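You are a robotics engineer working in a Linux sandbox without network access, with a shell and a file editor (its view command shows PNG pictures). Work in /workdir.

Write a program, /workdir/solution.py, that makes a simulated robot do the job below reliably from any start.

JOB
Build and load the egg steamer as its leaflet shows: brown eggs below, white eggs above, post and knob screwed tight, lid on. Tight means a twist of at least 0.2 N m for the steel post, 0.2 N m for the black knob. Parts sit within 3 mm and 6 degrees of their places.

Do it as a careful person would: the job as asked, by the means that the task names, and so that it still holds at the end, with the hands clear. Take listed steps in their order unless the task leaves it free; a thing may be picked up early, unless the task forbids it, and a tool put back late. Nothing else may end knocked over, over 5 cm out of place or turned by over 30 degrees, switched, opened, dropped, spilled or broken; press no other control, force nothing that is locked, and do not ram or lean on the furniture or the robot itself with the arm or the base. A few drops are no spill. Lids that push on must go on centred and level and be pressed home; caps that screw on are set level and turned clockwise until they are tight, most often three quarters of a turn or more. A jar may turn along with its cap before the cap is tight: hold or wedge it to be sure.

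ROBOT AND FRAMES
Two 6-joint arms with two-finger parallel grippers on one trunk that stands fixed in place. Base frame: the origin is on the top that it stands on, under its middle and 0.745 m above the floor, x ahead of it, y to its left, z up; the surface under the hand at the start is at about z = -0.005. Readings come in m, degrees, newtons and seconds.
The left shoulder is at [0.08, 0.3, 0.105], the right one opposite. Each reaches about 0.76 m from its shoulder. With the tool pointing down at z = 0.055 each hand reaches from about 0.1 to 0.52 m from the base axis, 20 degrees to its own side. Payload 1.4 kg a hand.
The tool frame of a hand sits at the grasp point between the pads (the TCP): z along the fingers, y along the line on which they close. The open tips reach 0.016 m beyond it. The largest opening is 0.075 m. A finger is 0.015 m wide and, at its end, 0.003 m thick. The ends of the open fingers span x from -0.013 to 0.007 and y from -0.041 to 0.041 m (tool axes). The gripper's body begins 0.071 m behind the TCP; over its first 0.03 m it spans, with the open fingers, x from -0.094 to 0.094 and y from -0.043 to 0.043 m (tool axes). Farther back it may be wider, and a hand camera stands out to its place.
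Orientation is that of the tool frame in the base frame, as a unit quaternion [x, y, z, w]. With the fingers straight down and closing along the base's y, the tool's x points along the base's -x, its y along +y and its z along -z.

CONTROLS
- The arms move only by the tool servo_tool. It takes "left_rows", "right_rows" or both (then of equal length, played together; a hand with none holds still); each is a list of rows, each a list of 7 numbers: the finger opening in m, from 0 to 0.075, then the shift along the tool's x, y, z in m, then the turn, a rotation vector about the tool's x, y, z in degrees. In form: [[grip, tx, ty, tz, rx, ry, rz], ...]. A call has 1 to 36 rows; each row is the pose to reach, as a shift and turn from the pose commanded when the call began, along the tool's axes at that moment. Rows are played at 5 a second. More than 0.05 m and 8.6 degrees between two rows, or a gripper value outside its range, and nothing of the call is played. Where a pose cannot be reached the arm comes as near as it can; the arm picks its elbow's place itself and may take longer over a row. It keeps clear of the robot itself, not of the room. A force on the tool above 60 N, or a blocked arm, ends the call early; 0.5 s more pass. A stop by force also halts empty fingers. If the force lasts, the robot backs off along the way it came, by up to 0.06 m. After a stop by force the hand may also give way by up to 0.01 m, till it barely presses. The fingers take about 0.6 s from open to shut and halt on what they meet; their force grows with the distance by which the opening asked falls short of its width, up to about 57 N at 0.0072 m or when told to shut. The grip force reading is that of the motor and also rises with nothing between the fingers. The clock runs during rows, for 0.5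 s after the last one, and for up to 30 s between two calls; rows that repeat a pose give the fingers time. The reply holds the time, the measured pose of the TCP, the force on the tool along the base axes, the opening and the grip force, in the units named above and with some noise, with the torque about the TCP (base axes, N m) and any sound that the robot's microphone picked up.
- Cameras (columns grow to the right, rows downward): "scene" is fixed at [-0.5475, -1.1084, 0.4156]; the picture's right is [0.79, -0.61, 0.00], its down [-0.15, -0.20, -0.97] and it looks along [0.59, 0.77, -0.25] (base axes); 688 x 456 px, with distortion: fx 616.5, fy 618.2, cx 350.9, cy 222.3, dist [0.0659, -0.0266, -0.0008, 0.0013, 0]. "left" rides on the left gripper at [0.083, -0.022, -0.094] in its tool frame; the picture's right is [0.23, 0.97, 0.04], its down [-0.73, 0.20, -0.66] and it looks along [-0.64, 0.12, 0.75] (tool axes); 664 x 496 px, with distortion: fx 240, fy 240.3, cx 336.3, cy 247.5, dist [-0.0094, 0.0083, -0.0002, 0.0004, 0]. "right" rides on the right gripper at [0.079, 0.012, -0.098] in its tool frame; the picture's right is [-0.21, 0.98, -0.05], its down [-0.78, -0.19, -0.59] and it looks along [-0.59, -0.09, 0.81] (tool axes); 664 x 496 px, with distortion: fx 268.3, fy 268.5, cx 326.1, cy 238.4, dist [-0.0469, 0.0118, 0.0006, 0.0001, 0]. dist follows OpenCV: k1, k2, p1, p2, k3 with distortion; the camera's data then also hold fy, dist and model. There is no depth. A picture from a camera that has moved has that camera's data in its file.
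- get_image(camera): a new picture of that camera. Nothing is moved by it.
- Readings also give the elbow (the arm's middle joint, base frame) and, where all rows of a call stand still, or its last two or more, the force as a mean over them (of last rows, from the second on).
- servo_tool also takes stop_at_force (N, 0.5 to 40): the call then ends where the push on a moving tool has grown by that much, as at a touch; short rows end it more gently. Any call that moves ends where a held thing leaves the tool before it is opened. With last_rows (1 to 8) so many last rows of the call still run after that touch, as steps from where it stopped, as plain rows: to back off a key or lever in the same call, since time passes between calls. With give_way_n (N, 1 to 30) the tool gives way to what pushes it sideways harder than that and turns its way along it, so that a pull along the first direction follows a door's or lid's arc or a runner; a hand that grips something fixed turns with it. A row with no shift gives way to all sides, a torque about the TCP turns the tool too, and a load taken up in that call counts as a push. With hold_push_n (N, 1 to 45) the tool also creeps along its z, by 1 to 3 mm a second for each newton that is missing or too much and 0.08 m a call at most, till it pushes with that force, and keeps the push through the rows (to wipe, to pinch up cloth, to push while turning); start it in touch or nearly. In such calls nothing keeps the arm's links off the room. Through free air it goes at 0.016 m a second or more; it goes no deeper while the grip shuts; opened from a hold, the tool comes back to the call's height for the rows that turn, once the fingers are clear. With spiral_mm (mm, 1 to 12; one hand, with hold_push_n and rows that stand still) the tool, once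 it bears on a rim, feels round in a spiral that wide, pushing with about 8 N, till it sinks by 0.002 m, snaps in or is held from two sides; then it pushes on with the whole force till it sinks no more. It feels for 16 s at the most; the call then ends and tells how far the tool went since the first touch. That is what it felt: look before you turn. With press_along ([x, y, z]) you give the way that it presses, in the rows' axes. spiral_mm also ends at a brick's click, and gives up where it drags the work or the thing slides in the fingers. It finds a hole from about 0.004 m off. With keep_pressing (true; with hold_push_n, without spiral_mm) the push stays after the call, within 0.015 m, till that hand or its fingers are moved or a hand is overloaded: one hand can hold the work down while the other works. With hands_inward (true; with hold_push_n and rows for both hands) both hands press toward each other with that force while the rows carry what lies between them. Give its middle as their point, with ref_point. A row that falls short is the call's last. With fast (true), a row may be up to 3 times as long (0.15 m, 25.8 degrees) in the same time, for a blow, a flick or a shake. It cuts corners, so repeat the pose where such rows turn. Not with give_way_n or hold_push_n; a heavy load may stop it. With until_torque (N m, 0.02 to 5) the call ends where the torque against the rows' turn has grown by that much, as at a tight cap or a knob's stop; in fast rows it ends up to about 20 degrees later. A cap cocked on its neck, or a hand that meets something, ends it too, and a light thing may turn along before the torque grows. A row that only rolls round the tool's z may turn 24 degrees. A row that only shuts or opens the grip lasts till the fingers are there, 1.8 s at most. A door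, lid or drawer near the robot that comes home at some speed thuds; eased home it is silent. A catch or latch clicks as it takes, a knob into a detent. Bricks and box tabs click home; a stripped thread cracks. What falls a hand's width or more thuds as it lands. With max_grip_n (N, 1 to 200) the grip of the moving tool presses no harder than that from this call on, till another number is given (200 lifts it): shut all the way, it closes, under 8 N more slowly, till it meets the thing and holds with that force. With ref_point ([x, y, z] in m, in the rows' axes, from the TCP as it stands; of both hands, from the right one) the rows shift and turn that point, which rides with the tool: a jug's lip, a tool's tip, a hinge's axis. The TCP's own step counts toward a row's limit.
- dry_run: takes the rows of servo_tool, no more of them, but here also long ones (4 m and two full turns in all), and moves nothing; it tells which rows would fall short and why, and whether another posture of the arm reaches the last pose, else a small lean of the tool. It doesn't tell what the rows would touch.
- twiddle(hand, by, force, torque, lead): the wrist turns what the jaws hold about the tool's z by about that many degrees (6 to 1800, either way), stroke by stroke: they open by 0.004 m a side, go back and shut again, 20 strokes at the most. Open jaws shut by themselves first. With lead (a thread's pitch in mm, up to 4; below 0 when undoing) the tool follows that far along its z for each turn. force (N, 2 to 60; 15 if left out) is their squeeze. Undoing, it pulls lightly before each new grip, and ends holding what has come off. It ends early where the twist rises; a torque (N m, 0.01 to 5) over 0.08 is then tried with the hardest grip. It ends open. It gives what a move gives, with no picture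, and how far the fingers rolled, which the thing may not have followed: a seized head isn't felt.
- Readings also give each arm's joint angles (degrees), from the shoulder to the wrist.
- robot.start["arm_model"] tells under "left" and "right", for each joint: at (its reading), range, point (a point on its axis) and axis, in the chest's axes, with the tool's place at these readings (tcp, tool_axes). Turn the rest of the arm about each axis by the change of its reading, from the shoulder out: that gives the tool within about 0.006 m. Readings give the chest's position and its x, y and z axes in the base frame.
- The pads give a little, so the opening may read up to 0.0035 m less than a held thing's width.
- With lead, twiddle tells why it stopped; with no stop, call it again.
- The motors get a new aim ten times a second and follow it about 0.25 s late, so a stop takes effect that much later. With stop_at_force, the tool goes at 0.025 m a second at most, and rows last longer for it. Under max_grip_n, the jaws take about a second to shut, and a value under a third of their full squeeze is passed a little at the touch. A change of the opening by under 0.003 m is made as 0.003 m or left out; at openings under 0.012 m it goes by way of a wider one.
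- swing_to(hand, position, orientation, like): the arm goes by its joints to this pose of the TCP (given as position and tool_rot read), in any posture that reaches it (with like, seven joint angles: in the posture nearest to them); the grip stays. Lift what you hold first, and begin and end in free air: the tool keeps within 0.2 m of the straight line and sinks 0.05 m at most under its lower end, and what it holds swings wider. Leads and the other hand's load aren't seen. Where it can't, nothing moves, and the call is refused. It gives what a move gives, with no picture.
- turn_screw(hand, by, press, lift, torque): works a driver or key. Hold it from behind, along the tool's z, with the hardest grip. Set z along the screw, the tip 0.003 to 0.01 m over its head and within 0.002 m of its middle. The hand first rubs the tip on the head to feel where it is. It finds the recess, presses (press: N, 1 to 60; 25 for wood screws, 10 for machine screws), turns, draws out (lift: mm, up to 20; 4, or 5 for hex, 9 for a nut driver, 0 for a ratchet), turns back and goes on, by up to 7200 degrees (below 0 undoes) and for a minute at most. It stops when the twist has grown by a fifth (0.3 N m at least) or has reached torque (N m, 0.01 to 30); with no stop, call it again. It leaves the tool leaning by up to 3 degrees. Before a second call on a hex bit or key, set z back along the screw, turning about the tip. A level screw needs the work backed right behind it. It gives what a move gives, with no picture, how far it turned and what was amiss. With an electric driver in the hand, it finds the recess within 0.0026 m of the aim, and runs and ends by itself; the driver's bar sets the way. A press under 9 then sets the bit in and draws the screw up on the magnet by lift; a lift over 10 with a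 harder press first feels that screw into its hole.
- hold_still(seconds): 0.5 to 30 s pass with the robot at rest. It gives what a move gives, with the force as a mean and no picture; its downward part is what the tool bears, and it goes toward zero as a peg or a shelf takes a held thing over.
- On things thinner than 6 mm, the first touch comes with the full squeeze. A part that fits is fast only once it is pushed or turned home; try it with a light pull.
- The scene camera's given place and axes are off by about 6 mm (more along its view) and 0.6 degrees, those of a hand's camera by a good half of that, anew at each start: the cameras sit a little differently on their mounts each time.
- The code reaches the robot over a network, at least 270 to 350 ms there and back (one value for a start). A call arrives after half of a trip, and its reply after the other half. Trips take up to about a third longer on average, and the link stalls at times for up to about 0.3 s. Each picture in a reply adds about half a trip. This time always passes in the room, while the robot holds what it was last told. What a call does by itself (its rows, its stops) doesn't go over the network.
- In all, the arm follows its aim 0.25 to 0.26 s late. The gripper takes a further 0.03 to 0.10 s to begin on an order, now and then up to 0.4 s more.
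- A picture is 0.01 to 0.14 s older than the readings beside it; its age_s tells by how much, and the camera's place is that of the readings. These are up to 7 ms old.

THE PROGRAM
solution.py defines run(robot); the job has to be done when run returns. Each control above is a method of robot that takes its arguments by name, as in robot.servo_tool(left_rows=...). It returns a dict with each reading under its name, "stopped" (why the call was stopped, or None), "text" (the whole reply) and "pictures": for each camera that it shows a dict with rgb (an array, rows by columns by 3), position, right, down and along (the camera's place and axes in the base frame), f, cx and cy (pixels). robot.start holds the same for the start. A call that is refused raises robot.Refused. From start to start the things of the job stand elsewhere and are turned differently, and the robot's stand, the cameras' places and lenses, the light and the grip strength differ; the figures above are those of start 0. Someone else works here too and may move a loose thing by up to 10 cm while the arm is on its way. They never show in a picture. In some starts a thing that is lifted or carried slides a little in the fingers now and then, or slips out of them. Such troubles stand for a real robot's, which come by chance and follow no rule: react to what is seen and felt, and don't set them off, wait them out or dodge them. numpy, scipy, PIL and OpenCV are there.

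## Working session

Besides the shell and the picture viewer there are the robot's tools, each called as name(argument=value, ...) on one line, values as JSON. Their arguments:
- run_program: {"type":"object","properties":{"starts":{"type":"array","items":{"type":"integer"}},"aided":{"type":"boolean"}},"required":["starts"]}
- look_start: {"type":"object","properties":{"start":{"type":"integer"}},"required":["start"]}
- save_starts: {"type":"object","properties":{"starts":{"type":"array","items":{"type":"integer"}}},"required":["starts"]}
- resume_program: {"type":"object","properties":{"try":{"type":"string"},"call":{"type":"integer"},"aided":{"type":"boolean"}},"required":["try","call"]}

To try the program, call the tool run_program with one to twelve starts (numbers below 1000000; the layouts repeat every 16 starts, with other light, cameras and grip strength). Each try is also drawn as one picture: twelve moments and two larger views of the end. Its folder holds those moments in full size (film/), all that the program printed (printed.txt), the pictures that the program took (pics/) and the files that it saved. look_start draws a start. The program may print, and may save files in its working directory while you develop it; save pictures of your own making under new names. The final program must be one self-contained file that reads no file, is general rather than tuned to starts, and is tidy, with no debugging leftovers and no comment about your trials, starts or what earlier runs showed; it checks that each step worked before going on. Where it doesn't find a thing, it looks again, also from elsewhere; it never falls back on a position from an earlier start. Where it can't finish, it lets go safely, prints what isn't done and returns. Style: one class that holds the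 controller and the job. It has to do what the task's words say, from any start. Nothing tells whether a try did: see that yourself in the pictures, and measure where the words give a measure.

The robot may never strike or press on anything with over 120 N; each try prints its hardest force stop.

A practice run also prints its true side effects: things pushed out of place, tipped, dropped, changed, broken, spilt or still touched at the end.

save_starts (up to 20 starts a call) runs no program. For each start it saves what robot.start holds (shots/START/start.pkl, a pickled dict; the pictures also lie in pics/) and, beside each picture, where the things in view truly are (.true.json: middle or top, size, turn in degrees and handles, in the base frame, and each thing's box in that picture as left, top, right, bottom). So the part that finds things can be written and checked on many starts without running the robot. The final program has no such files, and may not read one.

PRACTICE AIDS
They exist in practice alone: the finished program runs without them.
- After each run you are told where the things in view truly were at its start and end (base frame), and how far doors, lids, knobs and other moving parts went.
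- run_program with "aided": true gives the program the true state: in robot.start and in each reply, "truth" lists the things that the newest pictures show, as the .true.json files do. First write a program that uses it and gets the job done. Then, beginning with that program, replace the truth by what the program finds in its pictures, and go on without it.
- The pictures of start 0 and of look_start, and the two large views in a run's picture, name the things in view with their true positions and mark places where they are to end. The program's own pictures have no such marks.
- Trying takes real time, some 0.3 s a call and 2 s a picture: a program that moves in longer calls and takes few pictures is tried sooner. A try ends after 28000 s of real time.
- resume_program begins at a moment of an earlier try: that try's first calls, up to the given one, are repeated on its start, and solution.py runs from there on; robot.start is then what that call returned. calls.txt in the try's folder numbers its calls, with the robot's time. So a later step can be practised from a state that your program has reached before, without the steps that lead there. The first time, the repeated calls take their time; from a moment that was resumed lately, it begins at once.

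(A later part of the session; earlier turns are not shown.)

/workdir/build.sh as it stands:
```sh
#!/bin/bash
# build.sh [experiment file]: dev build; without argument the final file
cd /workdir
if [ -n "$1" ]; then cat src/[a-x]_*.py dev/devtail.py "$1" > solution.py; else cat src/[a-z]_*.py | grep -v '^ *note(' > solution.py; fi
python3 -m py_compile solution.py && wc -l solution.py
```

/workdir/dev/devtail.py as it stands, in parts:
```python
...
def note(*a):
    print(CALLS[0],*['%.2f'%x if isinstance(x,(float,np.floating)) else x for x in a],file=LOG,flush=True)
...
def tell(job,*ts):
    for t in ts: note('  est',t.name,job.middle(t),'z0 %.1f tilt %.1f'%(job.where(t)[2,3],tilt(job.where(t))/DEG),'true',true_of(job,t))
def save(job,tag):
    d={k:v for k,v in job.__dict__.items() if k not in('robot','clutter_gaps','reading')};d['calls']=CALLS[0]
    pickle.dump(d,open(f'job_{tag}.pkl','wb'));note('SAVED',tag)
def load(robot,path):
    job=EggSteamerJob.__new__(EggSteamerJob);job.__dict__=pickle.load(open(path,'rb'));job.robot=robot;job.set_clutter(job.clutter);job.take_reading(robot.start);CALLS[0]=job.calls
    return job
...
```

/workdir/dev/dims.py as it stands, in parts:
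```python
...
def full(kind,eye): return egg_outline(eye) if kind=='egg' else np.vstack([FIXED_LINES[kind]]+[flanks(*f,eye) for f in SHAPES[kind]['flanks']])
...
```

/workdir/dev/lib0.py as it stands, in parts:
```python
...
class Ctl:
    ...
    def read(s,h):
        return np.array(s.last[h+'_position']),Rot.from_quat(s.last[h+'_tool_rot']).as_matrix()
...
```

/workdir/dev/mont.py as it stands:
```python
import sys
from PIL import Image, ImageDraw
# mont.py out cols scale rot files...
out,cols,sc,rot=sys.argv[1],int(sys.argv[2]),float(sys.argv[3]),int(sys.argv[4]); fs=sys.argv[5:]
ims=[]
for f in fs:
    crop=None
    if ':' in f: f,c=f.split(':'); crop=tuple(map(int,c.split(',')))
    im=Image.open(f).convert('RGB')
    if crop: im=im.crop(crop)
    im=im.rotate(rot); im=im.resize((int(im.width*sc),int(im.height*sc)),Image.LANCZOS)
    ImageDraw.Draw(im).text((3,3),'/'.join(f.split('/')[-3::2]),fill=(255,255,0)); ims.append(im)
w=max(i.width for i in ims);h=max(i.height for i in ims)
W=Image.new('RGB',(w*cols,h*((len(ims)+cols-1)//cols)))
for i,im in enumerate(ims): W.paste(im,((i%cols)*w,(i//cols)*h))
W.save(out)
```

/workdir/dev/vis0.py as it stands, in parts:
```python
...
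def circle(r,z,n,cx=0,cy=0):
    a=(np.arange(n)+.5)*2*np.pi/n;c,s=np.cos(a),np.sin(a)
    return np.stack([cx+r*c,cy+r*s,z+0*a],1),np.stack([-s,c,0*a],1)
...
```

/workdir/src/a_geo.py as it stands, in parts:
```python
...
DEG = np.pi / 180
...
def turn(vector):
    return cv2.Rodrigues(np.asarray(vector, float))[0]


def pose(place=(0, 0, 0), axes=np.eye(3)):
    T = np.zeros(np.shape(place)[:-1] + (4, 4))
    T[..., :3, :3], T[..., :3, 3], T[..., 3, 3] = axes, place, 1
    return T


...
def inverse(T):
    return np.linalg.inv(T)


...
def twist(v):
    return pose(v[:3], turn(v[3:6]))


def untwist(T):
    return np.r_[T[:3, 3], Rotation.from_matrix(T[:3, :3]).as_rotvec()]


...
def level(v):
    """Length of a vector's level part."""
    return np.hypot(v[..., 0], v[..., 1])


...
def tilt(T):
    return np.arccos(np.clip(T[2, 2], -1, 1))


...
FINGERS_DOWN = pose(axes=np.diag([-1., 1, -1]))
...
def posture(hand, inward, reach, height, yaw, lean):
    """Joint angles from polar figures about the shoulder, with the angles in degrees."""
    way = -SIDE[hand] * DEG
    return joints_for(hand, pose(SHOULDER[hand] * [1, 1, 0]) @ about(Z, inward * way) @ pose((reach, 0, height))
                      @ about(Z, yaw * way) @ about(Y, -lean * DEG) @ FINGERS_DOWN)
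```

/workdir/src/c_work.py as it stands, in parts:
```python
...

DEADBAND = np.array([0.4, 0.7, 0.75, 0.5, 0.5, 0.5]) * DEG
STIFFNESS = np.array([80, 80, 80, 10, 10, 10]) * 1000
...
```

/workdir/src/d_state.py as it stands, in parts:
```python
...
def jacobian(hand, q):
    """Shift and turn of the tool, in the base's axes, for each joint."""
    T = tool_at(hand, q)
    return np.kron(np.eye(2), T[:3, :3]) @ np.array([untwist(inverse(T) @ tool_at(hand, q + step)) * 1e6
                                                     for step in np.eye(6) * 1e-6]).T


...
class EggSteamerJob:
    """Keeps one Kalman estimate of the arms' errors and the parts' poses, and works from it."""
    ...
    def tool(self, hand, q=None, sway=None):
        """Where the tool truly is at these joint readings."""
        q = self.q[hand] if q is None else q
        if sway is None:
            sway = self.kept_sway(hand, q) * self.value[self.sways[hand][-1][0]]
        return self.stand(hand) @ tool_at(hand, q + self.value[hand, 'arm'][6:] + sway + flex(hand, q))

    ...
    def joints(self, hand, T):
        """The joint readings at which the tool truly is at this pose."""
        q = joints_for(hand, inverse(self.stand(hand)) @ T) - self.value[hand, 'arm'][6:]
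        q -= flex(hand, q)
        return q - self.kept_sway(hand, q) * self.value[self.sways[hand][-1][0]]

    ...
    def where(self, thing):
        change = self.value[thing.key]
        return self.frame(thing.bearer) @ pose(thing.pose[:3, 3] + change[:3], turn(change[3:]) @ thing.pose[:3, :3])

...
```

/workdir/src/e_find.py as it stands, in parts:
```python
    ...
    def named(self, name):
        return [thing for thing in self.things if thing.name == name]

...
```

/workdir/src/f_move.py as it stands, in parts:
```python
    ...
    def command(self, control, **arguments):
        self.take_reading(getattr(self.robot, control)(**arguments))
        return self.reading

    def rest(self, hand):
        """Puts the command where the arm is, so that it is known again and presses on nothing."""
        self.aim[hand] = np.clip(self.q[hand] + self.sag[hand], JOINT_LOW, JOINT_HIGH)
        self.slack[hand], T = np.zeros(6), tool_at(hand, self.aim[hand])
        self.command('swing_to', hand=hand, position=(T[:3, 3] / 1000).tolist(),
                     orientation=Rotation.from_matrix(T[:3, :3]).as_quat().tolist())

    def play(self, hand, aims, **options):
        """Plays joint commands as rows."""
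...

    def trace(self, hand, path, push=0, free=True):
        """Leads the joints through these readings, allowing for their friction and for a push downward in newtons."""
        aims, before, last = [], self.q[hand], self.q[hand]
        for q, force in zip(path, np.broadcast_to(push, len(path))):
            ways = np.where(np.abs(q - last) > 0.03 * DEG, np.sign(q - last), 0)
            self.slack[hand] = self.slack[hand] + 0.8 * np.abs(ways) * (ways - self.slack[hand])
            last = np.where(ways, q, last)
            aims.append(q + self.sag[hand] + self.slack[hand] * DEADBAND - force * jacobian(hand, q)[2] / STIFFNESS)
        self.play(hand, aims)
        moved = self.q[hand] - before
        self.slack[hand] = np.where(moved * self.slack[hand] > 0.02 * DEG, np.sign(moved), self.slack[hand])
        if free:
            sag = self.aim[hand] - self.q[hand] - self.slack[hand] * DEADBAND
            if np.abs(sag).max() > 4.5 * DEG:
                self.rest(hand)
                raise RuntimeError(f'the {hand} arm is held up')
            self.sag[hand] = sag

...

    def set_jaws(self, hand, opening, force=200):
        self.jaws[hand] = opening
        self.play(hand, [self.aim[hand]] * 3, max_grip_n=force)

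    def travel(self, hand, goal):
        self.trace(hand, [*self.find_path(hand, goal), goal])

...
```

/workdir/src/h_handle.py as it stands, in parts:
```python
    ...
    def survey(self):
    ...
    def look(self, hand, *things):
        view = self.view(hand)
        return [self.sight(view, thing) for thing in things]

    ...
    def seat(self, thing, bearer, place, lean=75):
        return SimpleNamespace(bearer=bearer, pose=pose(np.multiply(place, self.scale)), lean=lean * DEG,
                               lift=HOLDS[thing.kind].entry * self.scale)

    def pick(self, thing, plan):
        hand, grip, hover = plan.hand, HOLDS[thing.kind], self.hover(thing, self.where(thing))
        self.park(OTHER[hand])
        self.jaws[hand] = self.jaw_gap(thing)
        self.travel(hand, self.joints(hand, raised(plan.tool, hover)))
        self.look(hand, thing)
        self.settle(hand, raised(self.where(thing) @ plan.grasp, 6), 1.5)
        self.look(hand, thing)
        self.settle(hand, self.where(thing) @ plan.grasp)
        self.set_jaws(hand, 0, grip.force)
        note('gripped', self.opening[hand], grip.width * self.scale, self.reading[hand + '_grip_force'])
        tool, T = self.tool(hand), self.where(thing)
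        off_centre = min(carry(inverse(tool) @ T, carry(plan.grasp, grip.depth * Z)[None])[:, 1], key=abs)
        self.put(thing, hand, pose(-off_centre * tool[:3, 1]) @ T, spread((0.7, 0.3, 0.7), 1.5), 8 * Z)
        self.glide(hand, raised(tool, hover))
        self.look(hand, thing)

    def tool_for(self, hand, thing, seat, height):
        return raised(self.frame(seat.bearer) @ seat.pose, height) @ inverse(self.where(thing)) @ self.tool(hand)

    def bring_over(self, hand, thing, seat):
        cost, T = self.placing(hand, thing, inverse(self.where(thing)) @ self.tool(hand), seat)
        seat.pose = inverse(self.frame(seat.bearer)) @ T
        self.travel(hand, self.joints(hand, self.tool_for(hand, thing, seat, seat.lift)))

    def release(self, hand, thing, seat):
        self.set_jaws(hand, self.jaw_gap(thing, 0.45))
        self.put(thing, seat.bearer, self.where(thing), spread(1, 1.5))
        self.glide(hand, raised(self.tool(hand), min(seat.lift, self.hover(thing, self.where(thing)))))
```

run_program(starts=[1,4,8], aided=true)

```text
start 1: the program ran to its end; ended at 160 s after 76 calls; force stops 0; side effects: the hand isn't clear of steamer base; picture: runs/010_start1/film.png
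truly, at the start (base frame, m): steamer base middle [0.244, -0.176, 0.028], turned 5.0 degrees; egg rack middle [0.298, -0.374, 0.004], turned -89.0 degrees; glass collar middle [0.492, -0.154, 0.038], turned 82.0 degrees; egg rack middle [0.454, 0.02, 0.004], turned -90.0 degrees; glass lid middle [0.473, -0.389, 0.039], turned 89.0 degrees; brown egg middle [0.104, 0.091, 0.026], turned -149.0 degrees; brown egg middle [0.131, -0.06, 0.026], turned 70.0 degrees; brown egg middle [0.158, 0.013, 0.026], turned 176.0 degrees; white egg middle [0.488, 0.156, 0.026], turned 115.0 degrees; white egg middle [0.373, 0.252, 0.026], turned 48.0 degrees; white egg middle [0.181, 0.118, 0.026], turned -113.0 degrees; steel post middle [0.242, -0.528, 0.006], turned 135.0 degrees; black knob middle [0.39, -0.527, 0.01], turned 54.0 degrees; egg holder middle [0.292, 0.077, 0.005], turned -88.0 degrees; egg steamer leaflet middle [0.685, -0.158, 0.126], turned -88.0 degrees; purple topping pot middle [0.341, -0.643, 0.021], turned 118.0 degrees
truly, at the end (base frame, m): steamer base middle [0.244, -0.176, 0.028], turned 5.0 degrees; egg rack middle [0.244, -0.176, 0.04], turned -26.0 degrees; glass collar middle [0.492, -0.154, 0.038], turned 82.0 degrees; egg rack middle [0.454, 0.02, 0.004], turned -90.0 degrees; glass lid middle [0.473, -0.389, 0.039], turned 89.0 degrees; brown egg middle [0.104, 0.091, 0.026], turned -149.0 degrees; brown egg middle [0.131, -0.06, 0.026], turned 70.0 degrees; brown egg middle [0.158, 0.013, 0.026], turned 176.0 degrees; white egg middle [0.488, 0.156, 0.026], turned 115.0 degrees; white egg middle [0.373, 0.252, 0.026], turned 48.0 degrees; white egg middle [0.181, 0.118, 0.026], turned -113.0 degrees; steel post middle [0.242, -0.528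, 0.006], turned 135.0 degrees; black knob middle [0.39, -0.527, 0.01], turned 54.0 degrees; egg holder middle [0.292, 0.077, 0.005], turned -88.0 degrees; egg steamer leaflet middle [0.685, -0.158, 0.126], turned -88.0 degrees; yellow topping pot middle [0.231, -0.613, 0.021], turned 81.0 degrees

start 4: the program ran to its end; ended at 169 s after 82 calls; force stops 0; side effects: the hand isn't clear of steamer base; picture: runs/010_start4/film.png
truly, at the start (base frame, m): steamer base middle [0.318, -0.086, 0.031], turned -75.0 degrees; egg rack middle [0.348, -0.307, 0.008], turned -171.0 degrees; glass collar middle [0.49, -0.08, 0.041], turned 115.0 degrees; egg rack middle [0.439, 0.177, 0.008], turned -157.0 degrees; glass lid middle [0.536, -0.315, 0.042], turned -167.0 degrees; brown egg middle [0.083, 0.114, 0.029], turned -104.0 degrees; brown egg middle [0.124, -0.034, 0.029], turned 128.0 degrees; brown egg middle [0.182, 0.347, 0.029], turned 149.0 degrees; white egg middle [0.283, 0.241, 0.036], turned 123.0 degrees; white egg middle [0.438, 0.324, 0.029], turned -154.0 degrees; white egg middle [0.172, 0.05, 0.029], turned 179.0 degrees; steel post middle [0.173, -0.205, 0.01], turned -69.0 degrees; black knob middle [0.197, -0.376, 0.013], turned 35.0 degrees; egg holder middle [0.259, 0.164, 0.009], turned -81.0 degrees; yellow topping pot middle [0.385, -0.518, 0.025], turned 102.0 degrees; purple topping pot middle [0.443, -0.601, 0.025], turned 67.0 degrees
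truly, at the end (base frame, m): steamer base middle [0.318, -0.086, 0.031], turned -75.0 degrees; egg rack middle [0.318, -0.087, 0.043], turned -129.0 degrees; glass collar middle [0.49, -0.08, 0.041], turned 115.0 degrees; egg rack middle [0.439, 0.177, 0.008], turned -157.0 degrees; glass lid middle [0.536, -0.315, 0.042], turned -167.0 degrees; brown egg middle [0.083, 0.114, 0.029], turned -104.0 degrees; brown egg middle [0.124, -0.034, 0.029], turned 128.0 degrees; brown egg middle [0.182, 0.347, 0.029], turned 149.0 degrees; white egg middle [0.283, 0.241, 0.036], turned 123.0 degrees; white egg middle [0.438, 0.324, 0.029], turned -154.0 degrees; white egg middle [0.172, 0.05, 0.029], turned 179.0 degrees; black knob middle [0.197, -0.376, 0.013], turned 35.0 degrees; egg holder middle [0.259, 0.164, 0.009], turned -81.0 degrees; egg steamer leaflet middle [0.681, -0.01, 0.144], turned -79.0 degrees; yellow topping pot middle [0.385, -0.518, 0.025], turned 102.0 degrees

start 8: the program ran to its end; ended at 162 s after 76 calls; force stops 0; side effects: the hand isn't clear of steamer base; picture: runs/010_start8/film.png
truly, at the start (base frame, m): steamer base middle [0.234, -0.109, 0.028], turned -11.0 degrees; egg rack middle [0.211, -0.343, 0.007], turned -93.0 degrees; glass collar middle [0.413, -0.12, 0.037], turned 97.0 degrees; egg rack middle [0.505, 0.151, 0.007], turned -86.0 degrees; glass lid middle [0.37, -0.345, 0.038], turned -122.0 degrees; brown egg middle [0.291, 0.303, 0.026], turned -98.0 degrees; brown egg middle [0.082, 0.076, 0.026], turned 3.0 degrees; brown egg middle [0.265, 0.401, 0.02], turned -103.0 degrees; white egg middle [0.462, 0.028, 0.026], turned -114.0 degrees; white egg middle [0.353, -0.031, 0.02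], turned -155.0 degrees; white egg middle [0.13, 0.187, 0.026], turned 11.0 degrees; steel post middle [0.264, -0.486, 0.008], turned -37.0 degrees; black knob middle [0.091, -0.485, 0.011], turned -176.0 degrees; egg holder middle [0.309, 0.136, 0.007], turned -108.0 degrees; egg steamer leaflet middle [0.638, -0.183, 0.142], turned -101.0 degrees; purple topping pot middle [0.21, -0.587, 0.024], turned 103.0 degrees
truly, at the end (base frame, m): steamer base middle [0.234, -0.109, 0.028], turned -11.0 degrees; egg rack middle [0.233, -0.108, 0.039], turned 30.0 degrees; glass collar middle [0.413, -0.12, 0.037], turned 97.0 degrees; egg rack middle [0.505, 0.151, 0.007], turned -86.0 degrees; glass lid middle [0.37, -0.345, 0.038], turned -122.0 degrees; brown egg middle [0.291, 0.303, 0.026], turned -98.0 degrees; brown egg middle [0.082, 0.076, 0.026], turned 3.0 degrees; brown egg middle [0.265, 0.401, 0.02], turned -103.0 degrees; white egg middle [0.462, 0.028, 0.026], turned -114.0 degrees; white egg middle [0.353, -0.031, 0.02], turned -155.0 degrees; white egg middle [0.13, 0.187, 0.026], turned 11.0 degrees; black knob middle [0.091, -0.485, 0.011], turned -176.0 degrees; egg holder middle [0.309, 0.136, 0.007], turned -108.0 degrees; egg steamer leaflet middle [0.638, -0.183, 0.142], turned -101.0 degrees
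```

```bash
cd /workdir/runs; grep -v " path " 010_start8/notes.txt | cut -c1-220; ls 010_start8 010_start8/ov; head -5 010_start8/calls.txt; python3 ../dev/mont.py ../dev/m.png 3 0.5 0 010_start8/ov/*.jpg
```

```text
10 CREEP [-0.13 -0.43  0.41] [ 0.29  0.   -0.05]
40 egg rack 0.98[ 213 -345] 0.84[507 150] 0.29[ 333 -744] 0.28[ 417 -120] 0.25[ 312 -702]
40 glass collar 0.72[ 411 -120] 0.40[ 369 -345] 0.29[ 279 -618] 0.25[ 306 -705]
40 brown egg 1.02[81 75] 0.96[288 303] 0.93[264 399]L 0.61[78 72]L 0.58[264 396] 0.56[291 309]L 0.49[ 216 -576] 0.47[ 102 -543]L 0.45[ 216 -579]L 0.45[  75 -630] 0.44[ 234 -693]L 0.42[ 234 -678]
40 glass lid 0.80[ 369 -345] 0.25[ 273 -714] 0.23[ 585 -282] -0.02[  99 -588]
40 white egg 0.96[129 183] 0.92[462  27] 0.84[354 -33]L 0.57[129 186]L 0.52[348 -30] 0.47[465  27]L 0.44[ 573 -135]L 0.41[597  -9] 0.41[ 561 -303] 0.34[ 576 -129] 0.29[ 534 -243]L 0.23[ 567 -303]L
40 black knob 0.77[  93 -486] 0.68[  93 -486]L 0.41[ 246 -468]L 0.39[ 201 -624] 0.29[ 267 -483]L 0.28[606  -6]L 0.25[606  -3] 0.20[ 222 -582]
40 steel post 0.73[ 264 -483]L 0.38[576  15]L 0.33[ 507 -384] 0.33[594  54] 0.28[231  90]L 0.27[ 549 -225] 0.22[591 -63] 0.15[306 -99]L
40 SAVED survey
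42  sight egg rack 0.30 0.95 0.91 1.69
42 look right [True]
42   est egg rack [ 212.33 -344.78    2.9 ] z0 -2.1 tilt 0.0 true ([211.0, -343.0, 7.0], 0, -93.0, [-1.0, 14.0])
43 glide [-1.14  0.05 -1.74] dq [-0.35  0.95 -0.06  0.   -0.33 -0.68] sag [-0.08 -0.36 -0.37  0.17  0.01  0.07] F [2.0, 1.1, 2.2]
44  sight egg rack 0.30 0.93 0.82 3.64
44 look right [True]
44   est egg rack [ 212.49 -345.      2.98] z0 -2.0 tilt 0.0 true ([211.0, -343.0, 7.0], 0, -93.0, [-1.0, 14.0])
45 glide [ 0.34 -0.04  1.  ] dq [ 0.02 -0.51  0.03  0.04 -0.    0.04] sag [-0.26  0.43 -0.4   0.13 -0.19 -0.18] F [-0.9, -1.8, 0.1]
46 glide [ 0.37  0.12 -1.31] dq [ 0.19  0.77 -0.1  -0.19  0.11  0.11] sag [-0.45 -0.62  0.    0.32 -0.3  -0.29] F [-2.5, 0.2, -0.3]
47 glide [-1.15 -0.51  1.02] dq [-0.55 -0.21 -0.11  0.38 -0.31 -0.63] sag [ 0.26 -0.12  0.11 -0.27  0.21  0.38] F [2.1, -0.3, 0.5]
48 glide [-1.48 -0.01 -1.72] dq [-0.05 -0.18  0.51 -0.26  0.2   0.27] sag [ 0.16 -0.23 -0.46  0.19 -0.19 -0.09] F [-0.6, -0.6, 1.4]
49 glide [-0.64  1.12 -0.52] dq [ 0.22  0.27 -0.01  0.1  -0.2  -0.46] sag [-0.06 -0.5  -0.15 -0.11  0.21  0.57] F [-1.9, -0.7, -1.7]
50 glide [ 2.62 -2.11  2.32] dq [-0.14 -0.21 -0.47 -0.05  0.3   0.28] sag [ 0.24 -0.01  0.31  0.14 -0.29  0.08] F [-1.4, 0.7, -1.4]
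51 glide [-1.56  1.79 -0.46] dq [ 0.42 -0.21  0.24  0.24 -0.    0.14] sag [-0.34  0.2  -0.23 -0.3  -0.09  0.14] F [0.2, -1.7, 1.9]
52 gripped 20.30 21.30 27.10
53 glide [2.35 0.16 0.91] dq [ 0.19 -0.2  -0.13 -0.28 -0.06  0.49] sag [-0.52  0.41 -0.1  -0.02 -0.02 -0.54] F [-0.2, 0.0, -2.4]
54  sight egg rack 0.30 0.93 0.80 2.50
54 look right [True]
54   est egg rack [ 214.09 -344.69   28.7 ] z0 23.7 tilt 0.7 true ([212.0, -344.0, 32.0], 1, -93.0, [24.0, 40.0])
56  sight egg rack 0.30 0.81 0.78 0.38
56  sight egg rack 2.50 0.79 0.78 0.01
56  sight egg rack 8 0.79 0.78 0.00
56  sight steamer base 0.30 0.95 0.29 2.93
56 look right [True, True]
56   est egg rack [ 236.92 -110.94   64.4 ] z0 59.4 tilt 0.3 true ([236.0, -110.0, 68.0], 0, 32.0, [60.0, 76.0])
56   est steamer base [ 234.21 -110.02   18.02] z0 -2.1 tilt 0.0 true ([234.0, -109.0, 28.0], 0, -11.0, [-1.0, 57.0])
57 glide [-0.63 -1.33  0.4 ] dq [-0.01 -0.11  0.03  0.3   0.14  0.15] sag [-0.02  0.04 -0.31  0.1  -0.17  0.08] F [2.4, 2.0, 1.0]
58 glide [-0.21  0.92 -0.08] dq [ 0.04 -0.02  0.03 -0.18 -0.17  0.1 ] sag [-0.06 -0.21 -0.34  0.28  0.21  0.18] F [-1.6, -2.2, -1.1]
59  sight egg rack 0.30 0.78 0.79 0.05
59  sight egg rack 2.50 0.78 0.79 0.00
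59  sight egg rack 8 0.79 0.79 0.00
59  sight steamer base 0.30 1.00 0.29 1.56
59 look right [True, True]
59   est egg rack [ 234.09 -109.26   63.18] z0 58.2 tilt 0.3 true ([234.0, -108.0, 67.0], 0, 31.0, [59.0, 74.0])
59   est steamer base [ 234.13 -109.83   17.98] z0 -2.1 tilt 0.0 true ([234.0, -109.0, 28.0], 0, -11.0, [-1.0, 57.0])
60 glide [0.57 0.2  0.6 ] dq [ 0.05  0.05 -0.18  0.09  0.17 -0.06] sag [-0.1  -0.26 -0.4   0.2  -0.16  0.25] F [0.8, 1.4, 0.6]
61 glide [ 0.52 -0.04  0.93] dq [-0.25 -0.07 -0.15  0.08 -0.13  0.34] sag [ 0.31  0.09 -0.24  0.12  0.17 -0.3 ] F [1.3, 3.0, 0.8]
62 glide [-0.29 -0.42 -1.26] dq [ 0.17  0.06  0.25 -0.15  0.17 -0.34] sag [-0.02 -0.25 -0.49  0.27 -0.2   0.25] F [1.0, -0.5, 0.8]
63 glide [-0.58 -1.7   0.55] dq [-0.31 -0.04 -0.07  0.46 -0.23  0.08] sag [ 0.45  0.07 -0.13 -0.39  0.23 -0.03] F [-1.2, -0.2, -2.2]
64 glide [ 0.79  0.98 -0.02] dq [ 0.08  0.13 -0.12 -0.15  0.07 -0.23] sag [ 0.21 -0.34 -0.   -0.05 -0.04  0.39] F [0.1, 0.2, 1.1]
65 glide [-0.34 -0.56  0.09] dq [-0.1   0.03 -0.04  0.16 -0.02  0.39] sag [ 0.47 -0.1  -0.02 -0.41  0.18 -0.2 ] F [0.8, 1.1, 1.2]
66 glide [-0.96  1.52 -0.07] dq [ 0.4  -0.2   0.19 -0.33 -0.03 -0.11] sag [-0.09  0.11 -0.21  0.13  0.21  0.12] F [1.7, 1.2, 0.6]
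67  sight egg rack 0.30 0.74 0.79 0.05
67  sight egg rack 2.50 0.74 0.79 0.00
67  sight egg rack 8 0.74 0.79 0.00
67  sight steamer base 0.30 1.00 0.29 0.93
67 look right [True, True]
67   est egg rack [ 233.13 -108.35   61.13] z0 56.1 tilt 0.3 true ([233.0, -107.0, 64.0], 0, 32.0, [56.0, 72.0])
67   est steamer base [ 234.15 -109.65   17.94] z0 -2.2 tilt 0.0 true ([234.0, -109.0, 28.0], 0, -11.0, [-1.0, 57.0])
67 SAVED over
68 glide [-0.36  0.32  3.23] dq [-0.02 -0.4  -0.38  0.46 -0.11  0.28] sag [-0.09  0.11 -0.21  0.13  0.21  0.12] F [-0.4, 0.9, 7.8]
68   est egg rack [ 233.83 -109.27   60.38] z0 55.4 tilt 0.3 true ([233.0, -107.0, 64.0], 0, 31.0, [56.0, 72.0])
68   est steamer base [ 234.15 -109.65   17.94] z0 -2.2 tilt 0.0 true ([234.0, -109.0, 28.0], 0, -11.0, [-1.0, 57.0])
69 glide [-0.64  0.48  8.94] dq [ 0.12 -0.68 -1.43  1.79 -0.    0.22] sag [-0.09  0.11 -0.21  0.13  0.21  0.12] F [-0.7, 0.3, 9.4]
69   est egg rack [ 233.56 -109.11   60.06] z0 55.0 tilt 0.3 true ([233.0, -107.0, 64.0], 0, 31.0, [56.0, 72.0])
69   est steamer base [ 234.15 -109.65   17.94] z0 -2.2 tilt 0.0 true ([234.0, -109.0, 28.0], 0, -11.0, [-1.0, 57.0])
70 glide [ 1.07 -1.08 -1.79] dq [-0.14  0.6  -0.13  0.1   0.27 -0.14] sag [-0.09  0.11 -0.21  0.13  0.21  0.12] F [1.8, 2.4, 0.8]
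70   est egg rack [ 235.19 -110.86   41.2 ] z0 36.2 tilt 0.6 true ([234.0, -109.0, 45.0], 1, 31.0, [36.0, 53.0])
70   est steamer base [ 234.15 -109.65   17.94] z0 -2.2 tilt 0.0 true ([234.0, -109.0, 28.0], 0, -11.0, [-1.0, 57.0])
71 glide [-0.8   0.51  1.  ] dq [ 0.21  0.21 -0.43  0.48  0.17  0.71] sag [-0.09  0.11 -0.21  0.13  0.21  0.12] F [2.1, 0.9, 1.1]
71   est egg rack [ 233.36 -109.22   35.99] z0 31.0 tilt 0.3 true ([233.0, -108.0, 39.0], 0, 31.0, [31.0, 47.0])
71   est steamer base [ 234.15 -109.65   17.94] z0 -2.2 tilt 0.0 true ([234.0, -109.0, 28.0], 0, -11.0, [-1.0, 57.0])
72 glide [ 0.15 -0.25  3.88] dq [-0.02 -0.18 -0.73  0.97  0.2   0.47] sag [-0.09  0.11 -0.21  0.13  0.21  0.12] F [1.6, 2.6, 3.6]
72   est egg rack [ 234.36 -109.95   35.87] z0 30.8 tilt 0.2 true ([233.0, -108.0, 39.0], 0, 31.0, [31.0, 47.0])
72   est steamer base [ 234.15 -109.65   17.94] z0 -2.2 tilt 0.0 true ([234.0, -109.0, 28.0], 0, -11.0, [-1.0, 57.0])
73  sight egg rack 0.30 0.88 0.77 0.22
73  sight steamer base 0.30 0.85 0.53 2.76
73  sight steamer base 2.50 0.85 0.53 0.57
73  sight steamer base 8 0.85 0.53 0.43
73 look right [True, True]
73   est egg rack [ 233.73 -109.87   35.9 ] z0 30.9 tilt 0.1 true ([233.0, -108.0, 39.0], 0, 31.0, [31.0, 47.0])
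73   est steamer base [ 234.44 -109.84   17.9 ] z0 -2.2 tilt 0.0 true ([234.0, -109.0, 28.0], 0, -11.0, [-1.0, 57.0])
75 glide [ 1.39 -0.26  1.23] dq [-0.24  0.14 -0.41  0.32  0.02 -0.23] sag [ 0.15 -0.04  0.2  -0.2   0.19  0.35] F [-1.0, 0.6, -1.6]
76  sight steamer base 0.30 0.88 0.57 0.98
76  sight steamer base 2.50 0.88 0.58 0.23
76  sight steamer base 8 0.88 0.58 0.18
76  sight egg rack 0.30 0.86 0.91 1.47
76  sight egg rack 2.50 0.86 0.91 1.00
76  sight egg rack 8 0.86 0.91 0.25
76 look right [True, True]
76   est steamer base [ 234.54 -110.01   17.92] z0 -2.2 tilt 0.0 true ([234.0, -109.0, 28.0], 0, -11.0, [-1.0, 57.0])
76   est egg rack [ 233.84 -110.03   36.12] z0 31.1 tilt 0.1 true ([233.0, -108.0, 39.0], 0, 30.0, [32.0, 47.0])
76 SAVED rack
010_start8:
calls.txt
film
film.png
job_over.pkl
job_rack.pkl
job_survey.pkl
notes.txt
ov
pics
printed.txt
solution.py
st

010_start8/ov:
042.jpg
044.jpg
054.jpg
056.jpg
059.jpg
067.jpg
073.jpg
076.jpg
1 1.3 s swing_to
2 2.3 s swing_to
3 5.0 s servo_tool
4 5.3 s get_image
5 9.1 s servo_tool
```

View /workdir/dev/m.png

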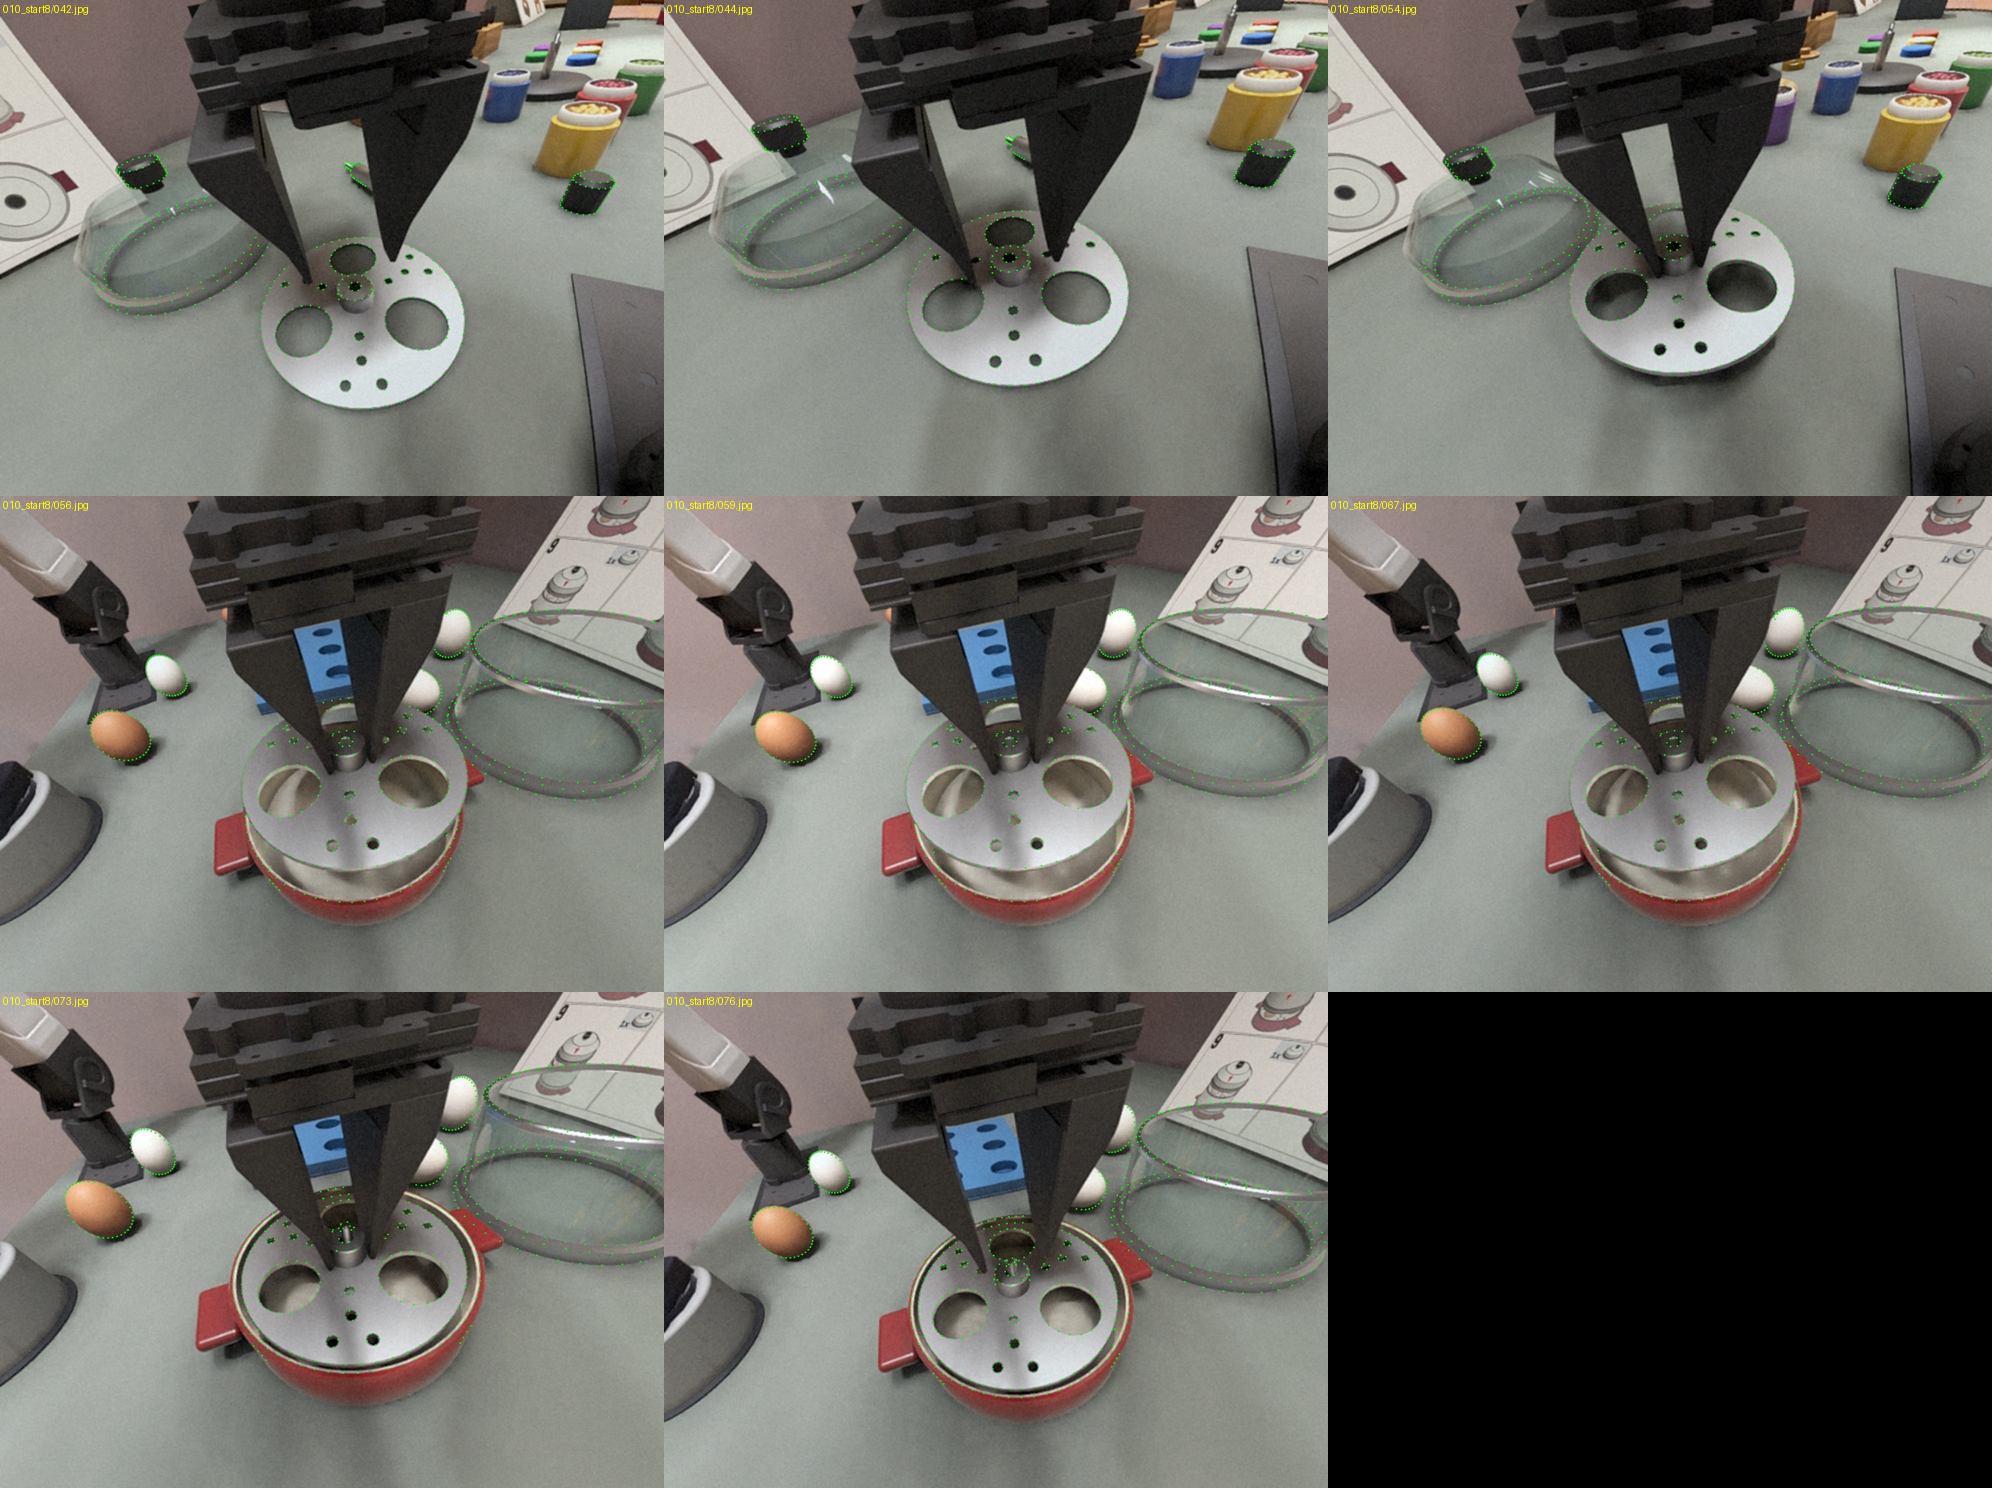

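```bash
cd /workdir; cat > dev/x2.py <<'E'
def experiment(robot):
    job=EggSteamerJob(robot);D=[]
    for h,P in(('right',(30,250,140,20,8)),('left',(10,380,140,-20,20))):
        job.rest(h);job.travel(h,posture(h,*P));a0=job.aim[h].copy();S=[]
        seq=list(np.arange(1,9)*.15)+list(1.2-np.arange(1,25)*.1)+list(-1.2+np.arange(1,13)*.2)
        for d in seq:
            job.play(h,[a0+d*DEG]);S.append((d,(job.q[h]-a0)/DEG))
        for d in(0,.3,-.2,.1,0):
            job.play(h,[a0+(d+(-1)**i*x)*DEG for i,x in enumerate(np.linspace(1.3,0,12))]);S.append((d,(job.q[h]-a0)/DEG))
        job.command('hold_still',seconds=3);S.append((d,(job.q[h]-a0)/DEG))
        D.append(S)
    pickle.dump(D,open('steps.pkl','wb'))
E
./build.sh dev/x2.py
```

```text
1418 solution.py
```

run_program(starts=[10,26,42], aided=true)

```text
start 10: the program ran to its end; ended at 148 s after 104 calls; force stops 0; side effects: none; picture: runs/011_start10/film.png
truly, at the start (base frame, m): 
truly, at the end (base frame, m):

start 26: the program ran to its end; ended at 139 s after 104 calls; force stops 0; side effects: none; picture: runs/011_start26/film.png
truly, at the start (base frame, m): 
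truly, at the end (base frame, m):

start 42: the program ran to its end; ended at 138 s after 104 calls; force stops 0; side effects: none; picture: runs/011_start42/film.png
truly, at the start (base frame, m): 
truly, at the end (base frame, m):
```

```bash
cd /workdir; python3 - <<'E'
import pickle,glob,numpy as np,cv2
rows=[]
for f in sorted(glob.glob('runs/011_*/steps.pkl')):
    for S in pickle.load(open(f,'rb')):
        r=[]
        for j in range(6):
            im=np.full((220,300,3),255,np.uint8);px=lambda a,b:(int(150+a*110),int(110-b*75))
            for t in(-1,-.5,0,.5,1): cv2.line(im,px(t,-2),px(t,2),(220,)*3);cv2.line(im,px(-2,t),px(2,t),(220,)*3)
            P=[px(d,q[j]) for d,q in S]
            cv2.polylines(im,[np.array(P[:-6])],0,(200,0,0))
            for p in P[:-6]: cv2.circle(im,p,2,(200,0,0),-1)
            for p in P[-6:]: cv2.circle(im,p,3,(0,0,255),-1)
            cv2.rectangle(im,(0,0),(299,219),0);r.append(im)
        rows.append(np.hstack(r))
cv2.imwrite('dev/m.png',np.vstack(rows))
E
```

```text
(no output)
```

View /workdir/dev/m.png

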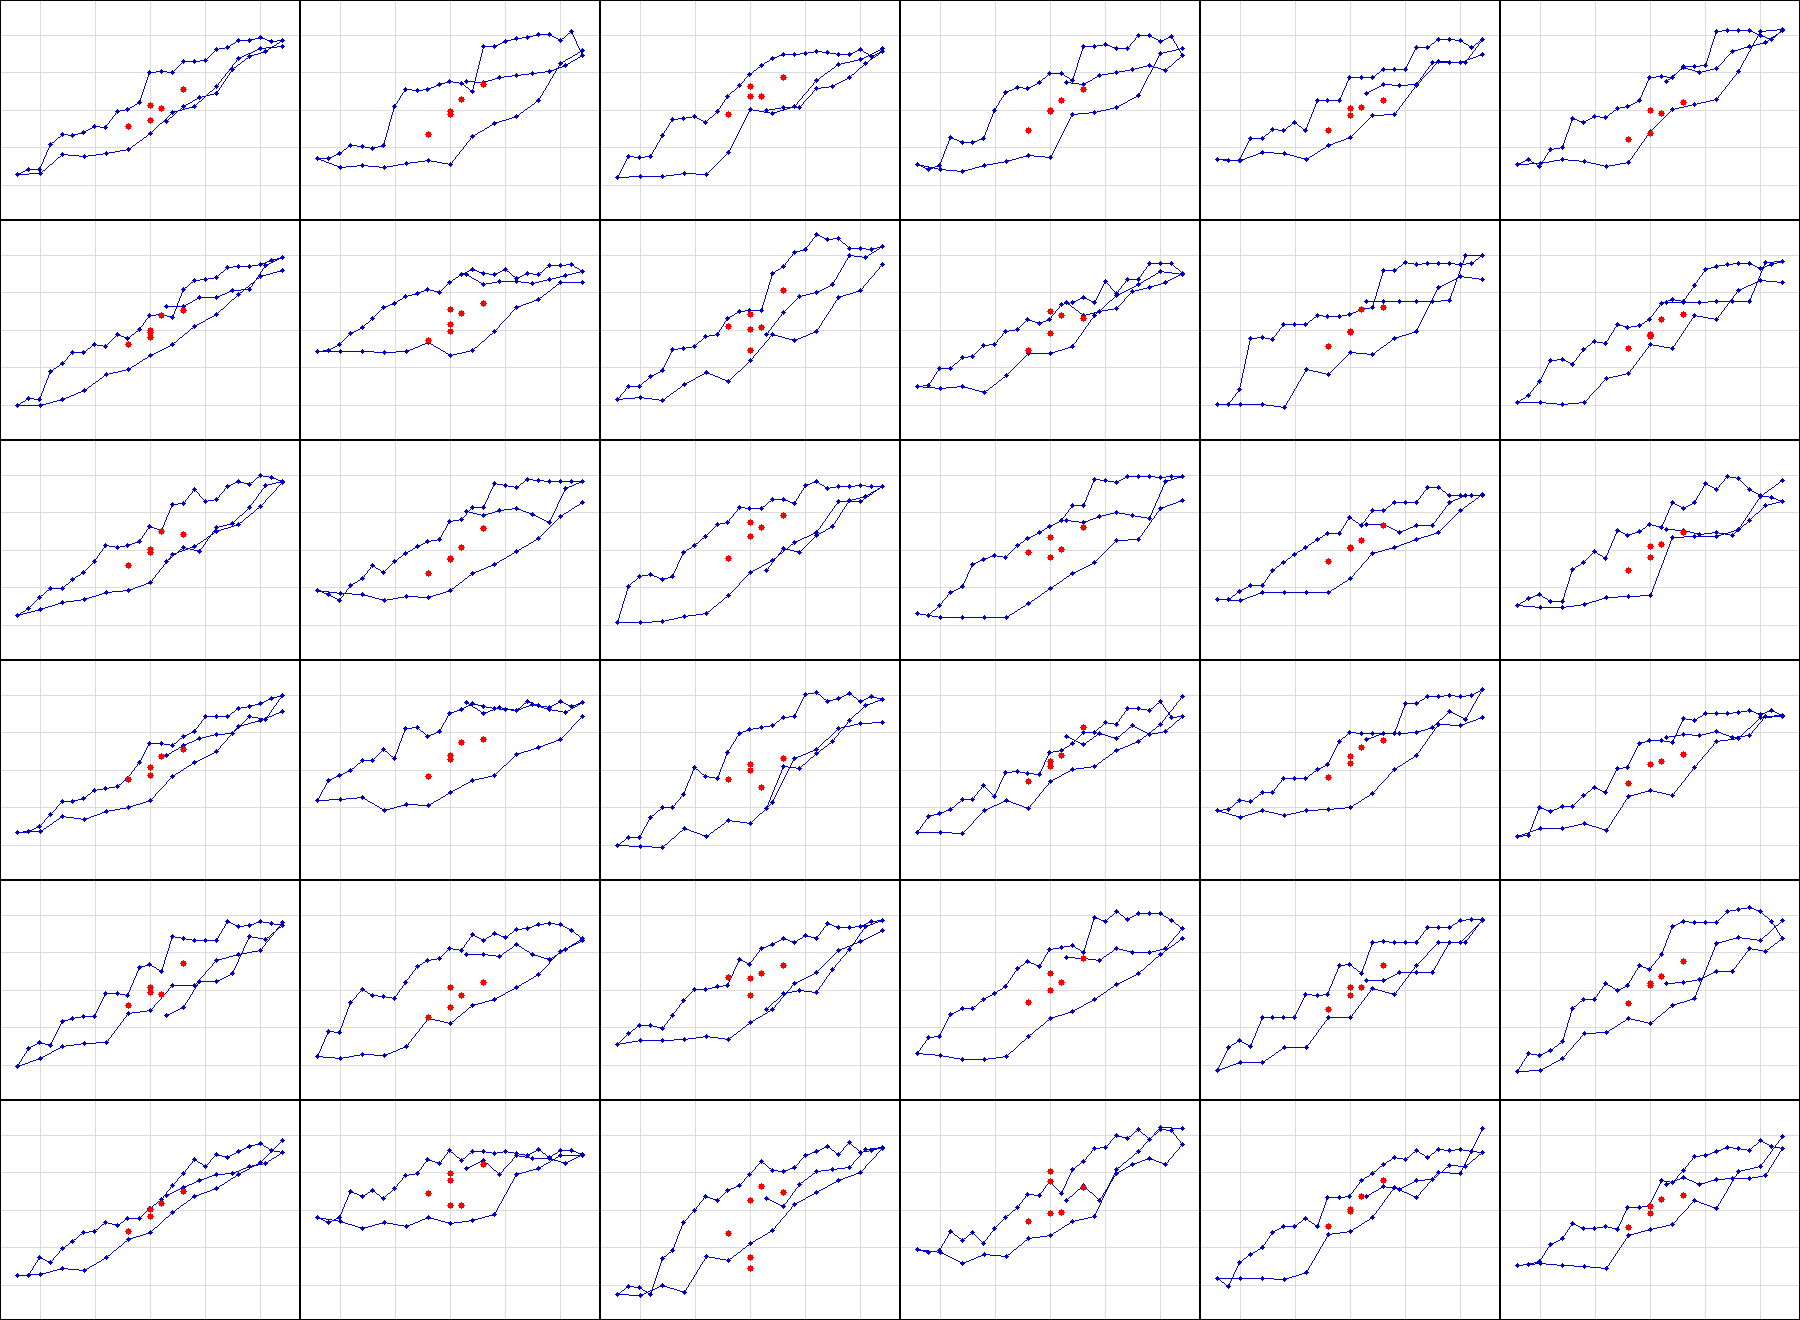

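```bash
cd /workdir; python3 - <<'E'
p='/workdir/src/c_work.py';s=open(p).read()
s=s.replace("DEADBAND = np.array([0.4, 0.7, 0.75, 0.5, 0.5, 0.5]) * DEG","DRAG = np.array([0.25, 0.5, 0.4, 0.3, 0.3, 0.3]) * DEG\nRUN_UP = np.array([1.1, -1.8, -1.5, 0, 0, 1.3]) * DEG")
open(p,'w').write(s)
p='/workdir/src/f_move.py';s=open(p).read()
a=s.index("    def trace");b=s.index("    def set_jaws")
s=s[:a]+'''    def trace(self, hand, path, push=0):
        """Leads the joints through these readings, allowing for their friction and for a push downward in newtons."""
        aims, last = [], self.q[hand]
        for q, force in zip(path, np.broadcast_to(push, len(path))):
            moving = np.abs(q - last) > 0.5 * DEG
            self.ways[hand], last = np.where(moving, np.sign(q - last), self.ways[hand]), np.where(moving, q, last)
            aims.append(q + self.sag[hand] + self.ways[hand] * DRAG - force * jacobian(hand, q)[2] / STIFFNESS)
        self.play(hand, aims)

    def glide(self, hand, T, step=8, push=0):
        """Moves the tool straight to a pose; gives how far it ends from there."""
        here = self.tool(hand)
        move = untwist(inverse(here) @ T)
        count = 1 + int(max(np.linalg.norm(move[:3]) / step, np.linalg.norm(move[3:]) / (4 * DEG)))
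        self.trace(hand, self.joints(hand, np.array([here @ twist(move * (i + 1) / count) for i in range(count)])), push)
        note('glide', self.tool(hand)[:3, 3] - T[:3, 3], 'dq', (self.q[hand] - self.joints(hand, T)) / DEG, 'F', self.reading[hand + '_contact_force'])
        return self.tool(hand)[:3, 3] - T[:3, 3]

    def approach(self, hand, T):
        """Comes down on a pose with a run-up of every joint, so that friction holds each back as it did last time."""
        q, run_up = self.joints(hand, T), RUN_UP.copy()
        J = jacobian(hand, q)[:2]
        run_up[3:5] = np.clip(np.linalg.solve(J[:, 3:5], -J @ run_up), -4 * DEG, 4 * DEG)
        self.trace(hand, q + np.outer([1, 1, 0.65, 0.3, 0], run_up))
        note('approach', self.tool(hand)[:3, 3] - T[:3, 3], 'dq', (self.q[hand] - q) / DEG, 'sag', self.sag[hand] / DEG, 'F', self.reading[hand + '_contact_force'])
        return self.tool(hand)[:3, 3] - T[:3, 3]

    def settle(self, hand, T, within=0.6):
        """Brings the tool to a pose in free air and learns how far the joints fall short there."""
        for _ in range(5):
            miss = self.approach(hand, T)
            self.sag[hand] = np.clip(self.sag[hand] + 0.85 * (self.joints(hand, T) - self.q[hand]), -2.5 * DEG, 2.5 * DEG)
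            if level(miss) < within and abs(miss[2]) < 2 * within:
                break

'''+s[b:]
s=s.replace("slack","ways")
open(p,'w').write(s)
p='/workdir/src/h_handle.py';s=open(p).read()
s=s.replace('''        self.settle(hand, self.where(thing) @ plan.grasp)
''','''        self.approach(hand, self.where(thing) @ plan.grasp)
''').replace("plan.grasp, 6), 1.5)","plan.grasp, 6), 1)")
s+='''
    def thread_on(self, hand, thing, seat, top):
        """Pecks a part's bore onto a stud whose top is this high above its seat. Gives the height reached."""
        self.settle(hand, self.tool_for(hand, thing, seat, top + 4), 1)
        self.look(hand, thing, self.base)
        self.settle(hand, self.tool_for(hand, thing, seat, top + 3))
        lead = np.zeros(3)
        for peck in range(24):
            spot = 0.45 * np.sqrt(max(0, peck - 1)) * turn(Z * 2.4 * peck)[:, 0]
            miss = self.approach(hand, pose(spot + lead) @ self.tool_for(hand, thing, seat, top - 4))
            if miss[2] < 2:
                return top - 4 + miss[2]
            lead = np.clip(lead - 0.6 * (miss + lead), -2.5, 2.5) * [1, 1, 0]
'''
open(p,'w').write(s)
E
cat > dev/x1.py <<'E'
def experiment(robot):
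    job=EggSteamerJob(robot);job.survey();save(job,'survey');base=job.base;k=job.scale
    rack=job.named('egg rack')[0];seat=job.seat(rack,base,(0,0,33))
    plan,rack=min([(job.plan(t,job.where(t),seat),t) for t in job.named('egg rack')],key=lambda x:x[0].cost)
    h=plan.hand;job.pick(rack,plan);job.bring_over(h,rack,seat)
    job.look(h,rack,base);job.thread_on(h,rack,seat,24*k)
    job.glide(h,job.tool_for(h,rack,seat,-2),step=5);job.look(h,rack,base)
    job.release(h,rack,seat);job.look(h,base,rack);save(job,'rack')
    post=job.named('steel post')[0];seat=job.seat(post,base,(0,0,48),66)
    plan=job.plan(post,job.where(post),seat);h=plan.hand;note('plan',plan.cost,h,tilt(plan.grasp@FINGERS_DOWN)/DEG)
    job.pick(post,plan);job.bring_over(h,post,seat);job.look(h,post,base)
    job.settle(h,job.tool_for(h,post,seat,13*k));job.look(h,post,base);job.settle(h,job.tool_for(h,post,seat,12*k));save(job,'over')
    for z in(7,4,1):
        job.approach(h,job.tool_for(h,post,seat,z*k));tell(job,post,base)
    job.look(h,post,base);save(job,'on')
E
./build.sh dev/x1.py
```

```text
1436 solution.py
```

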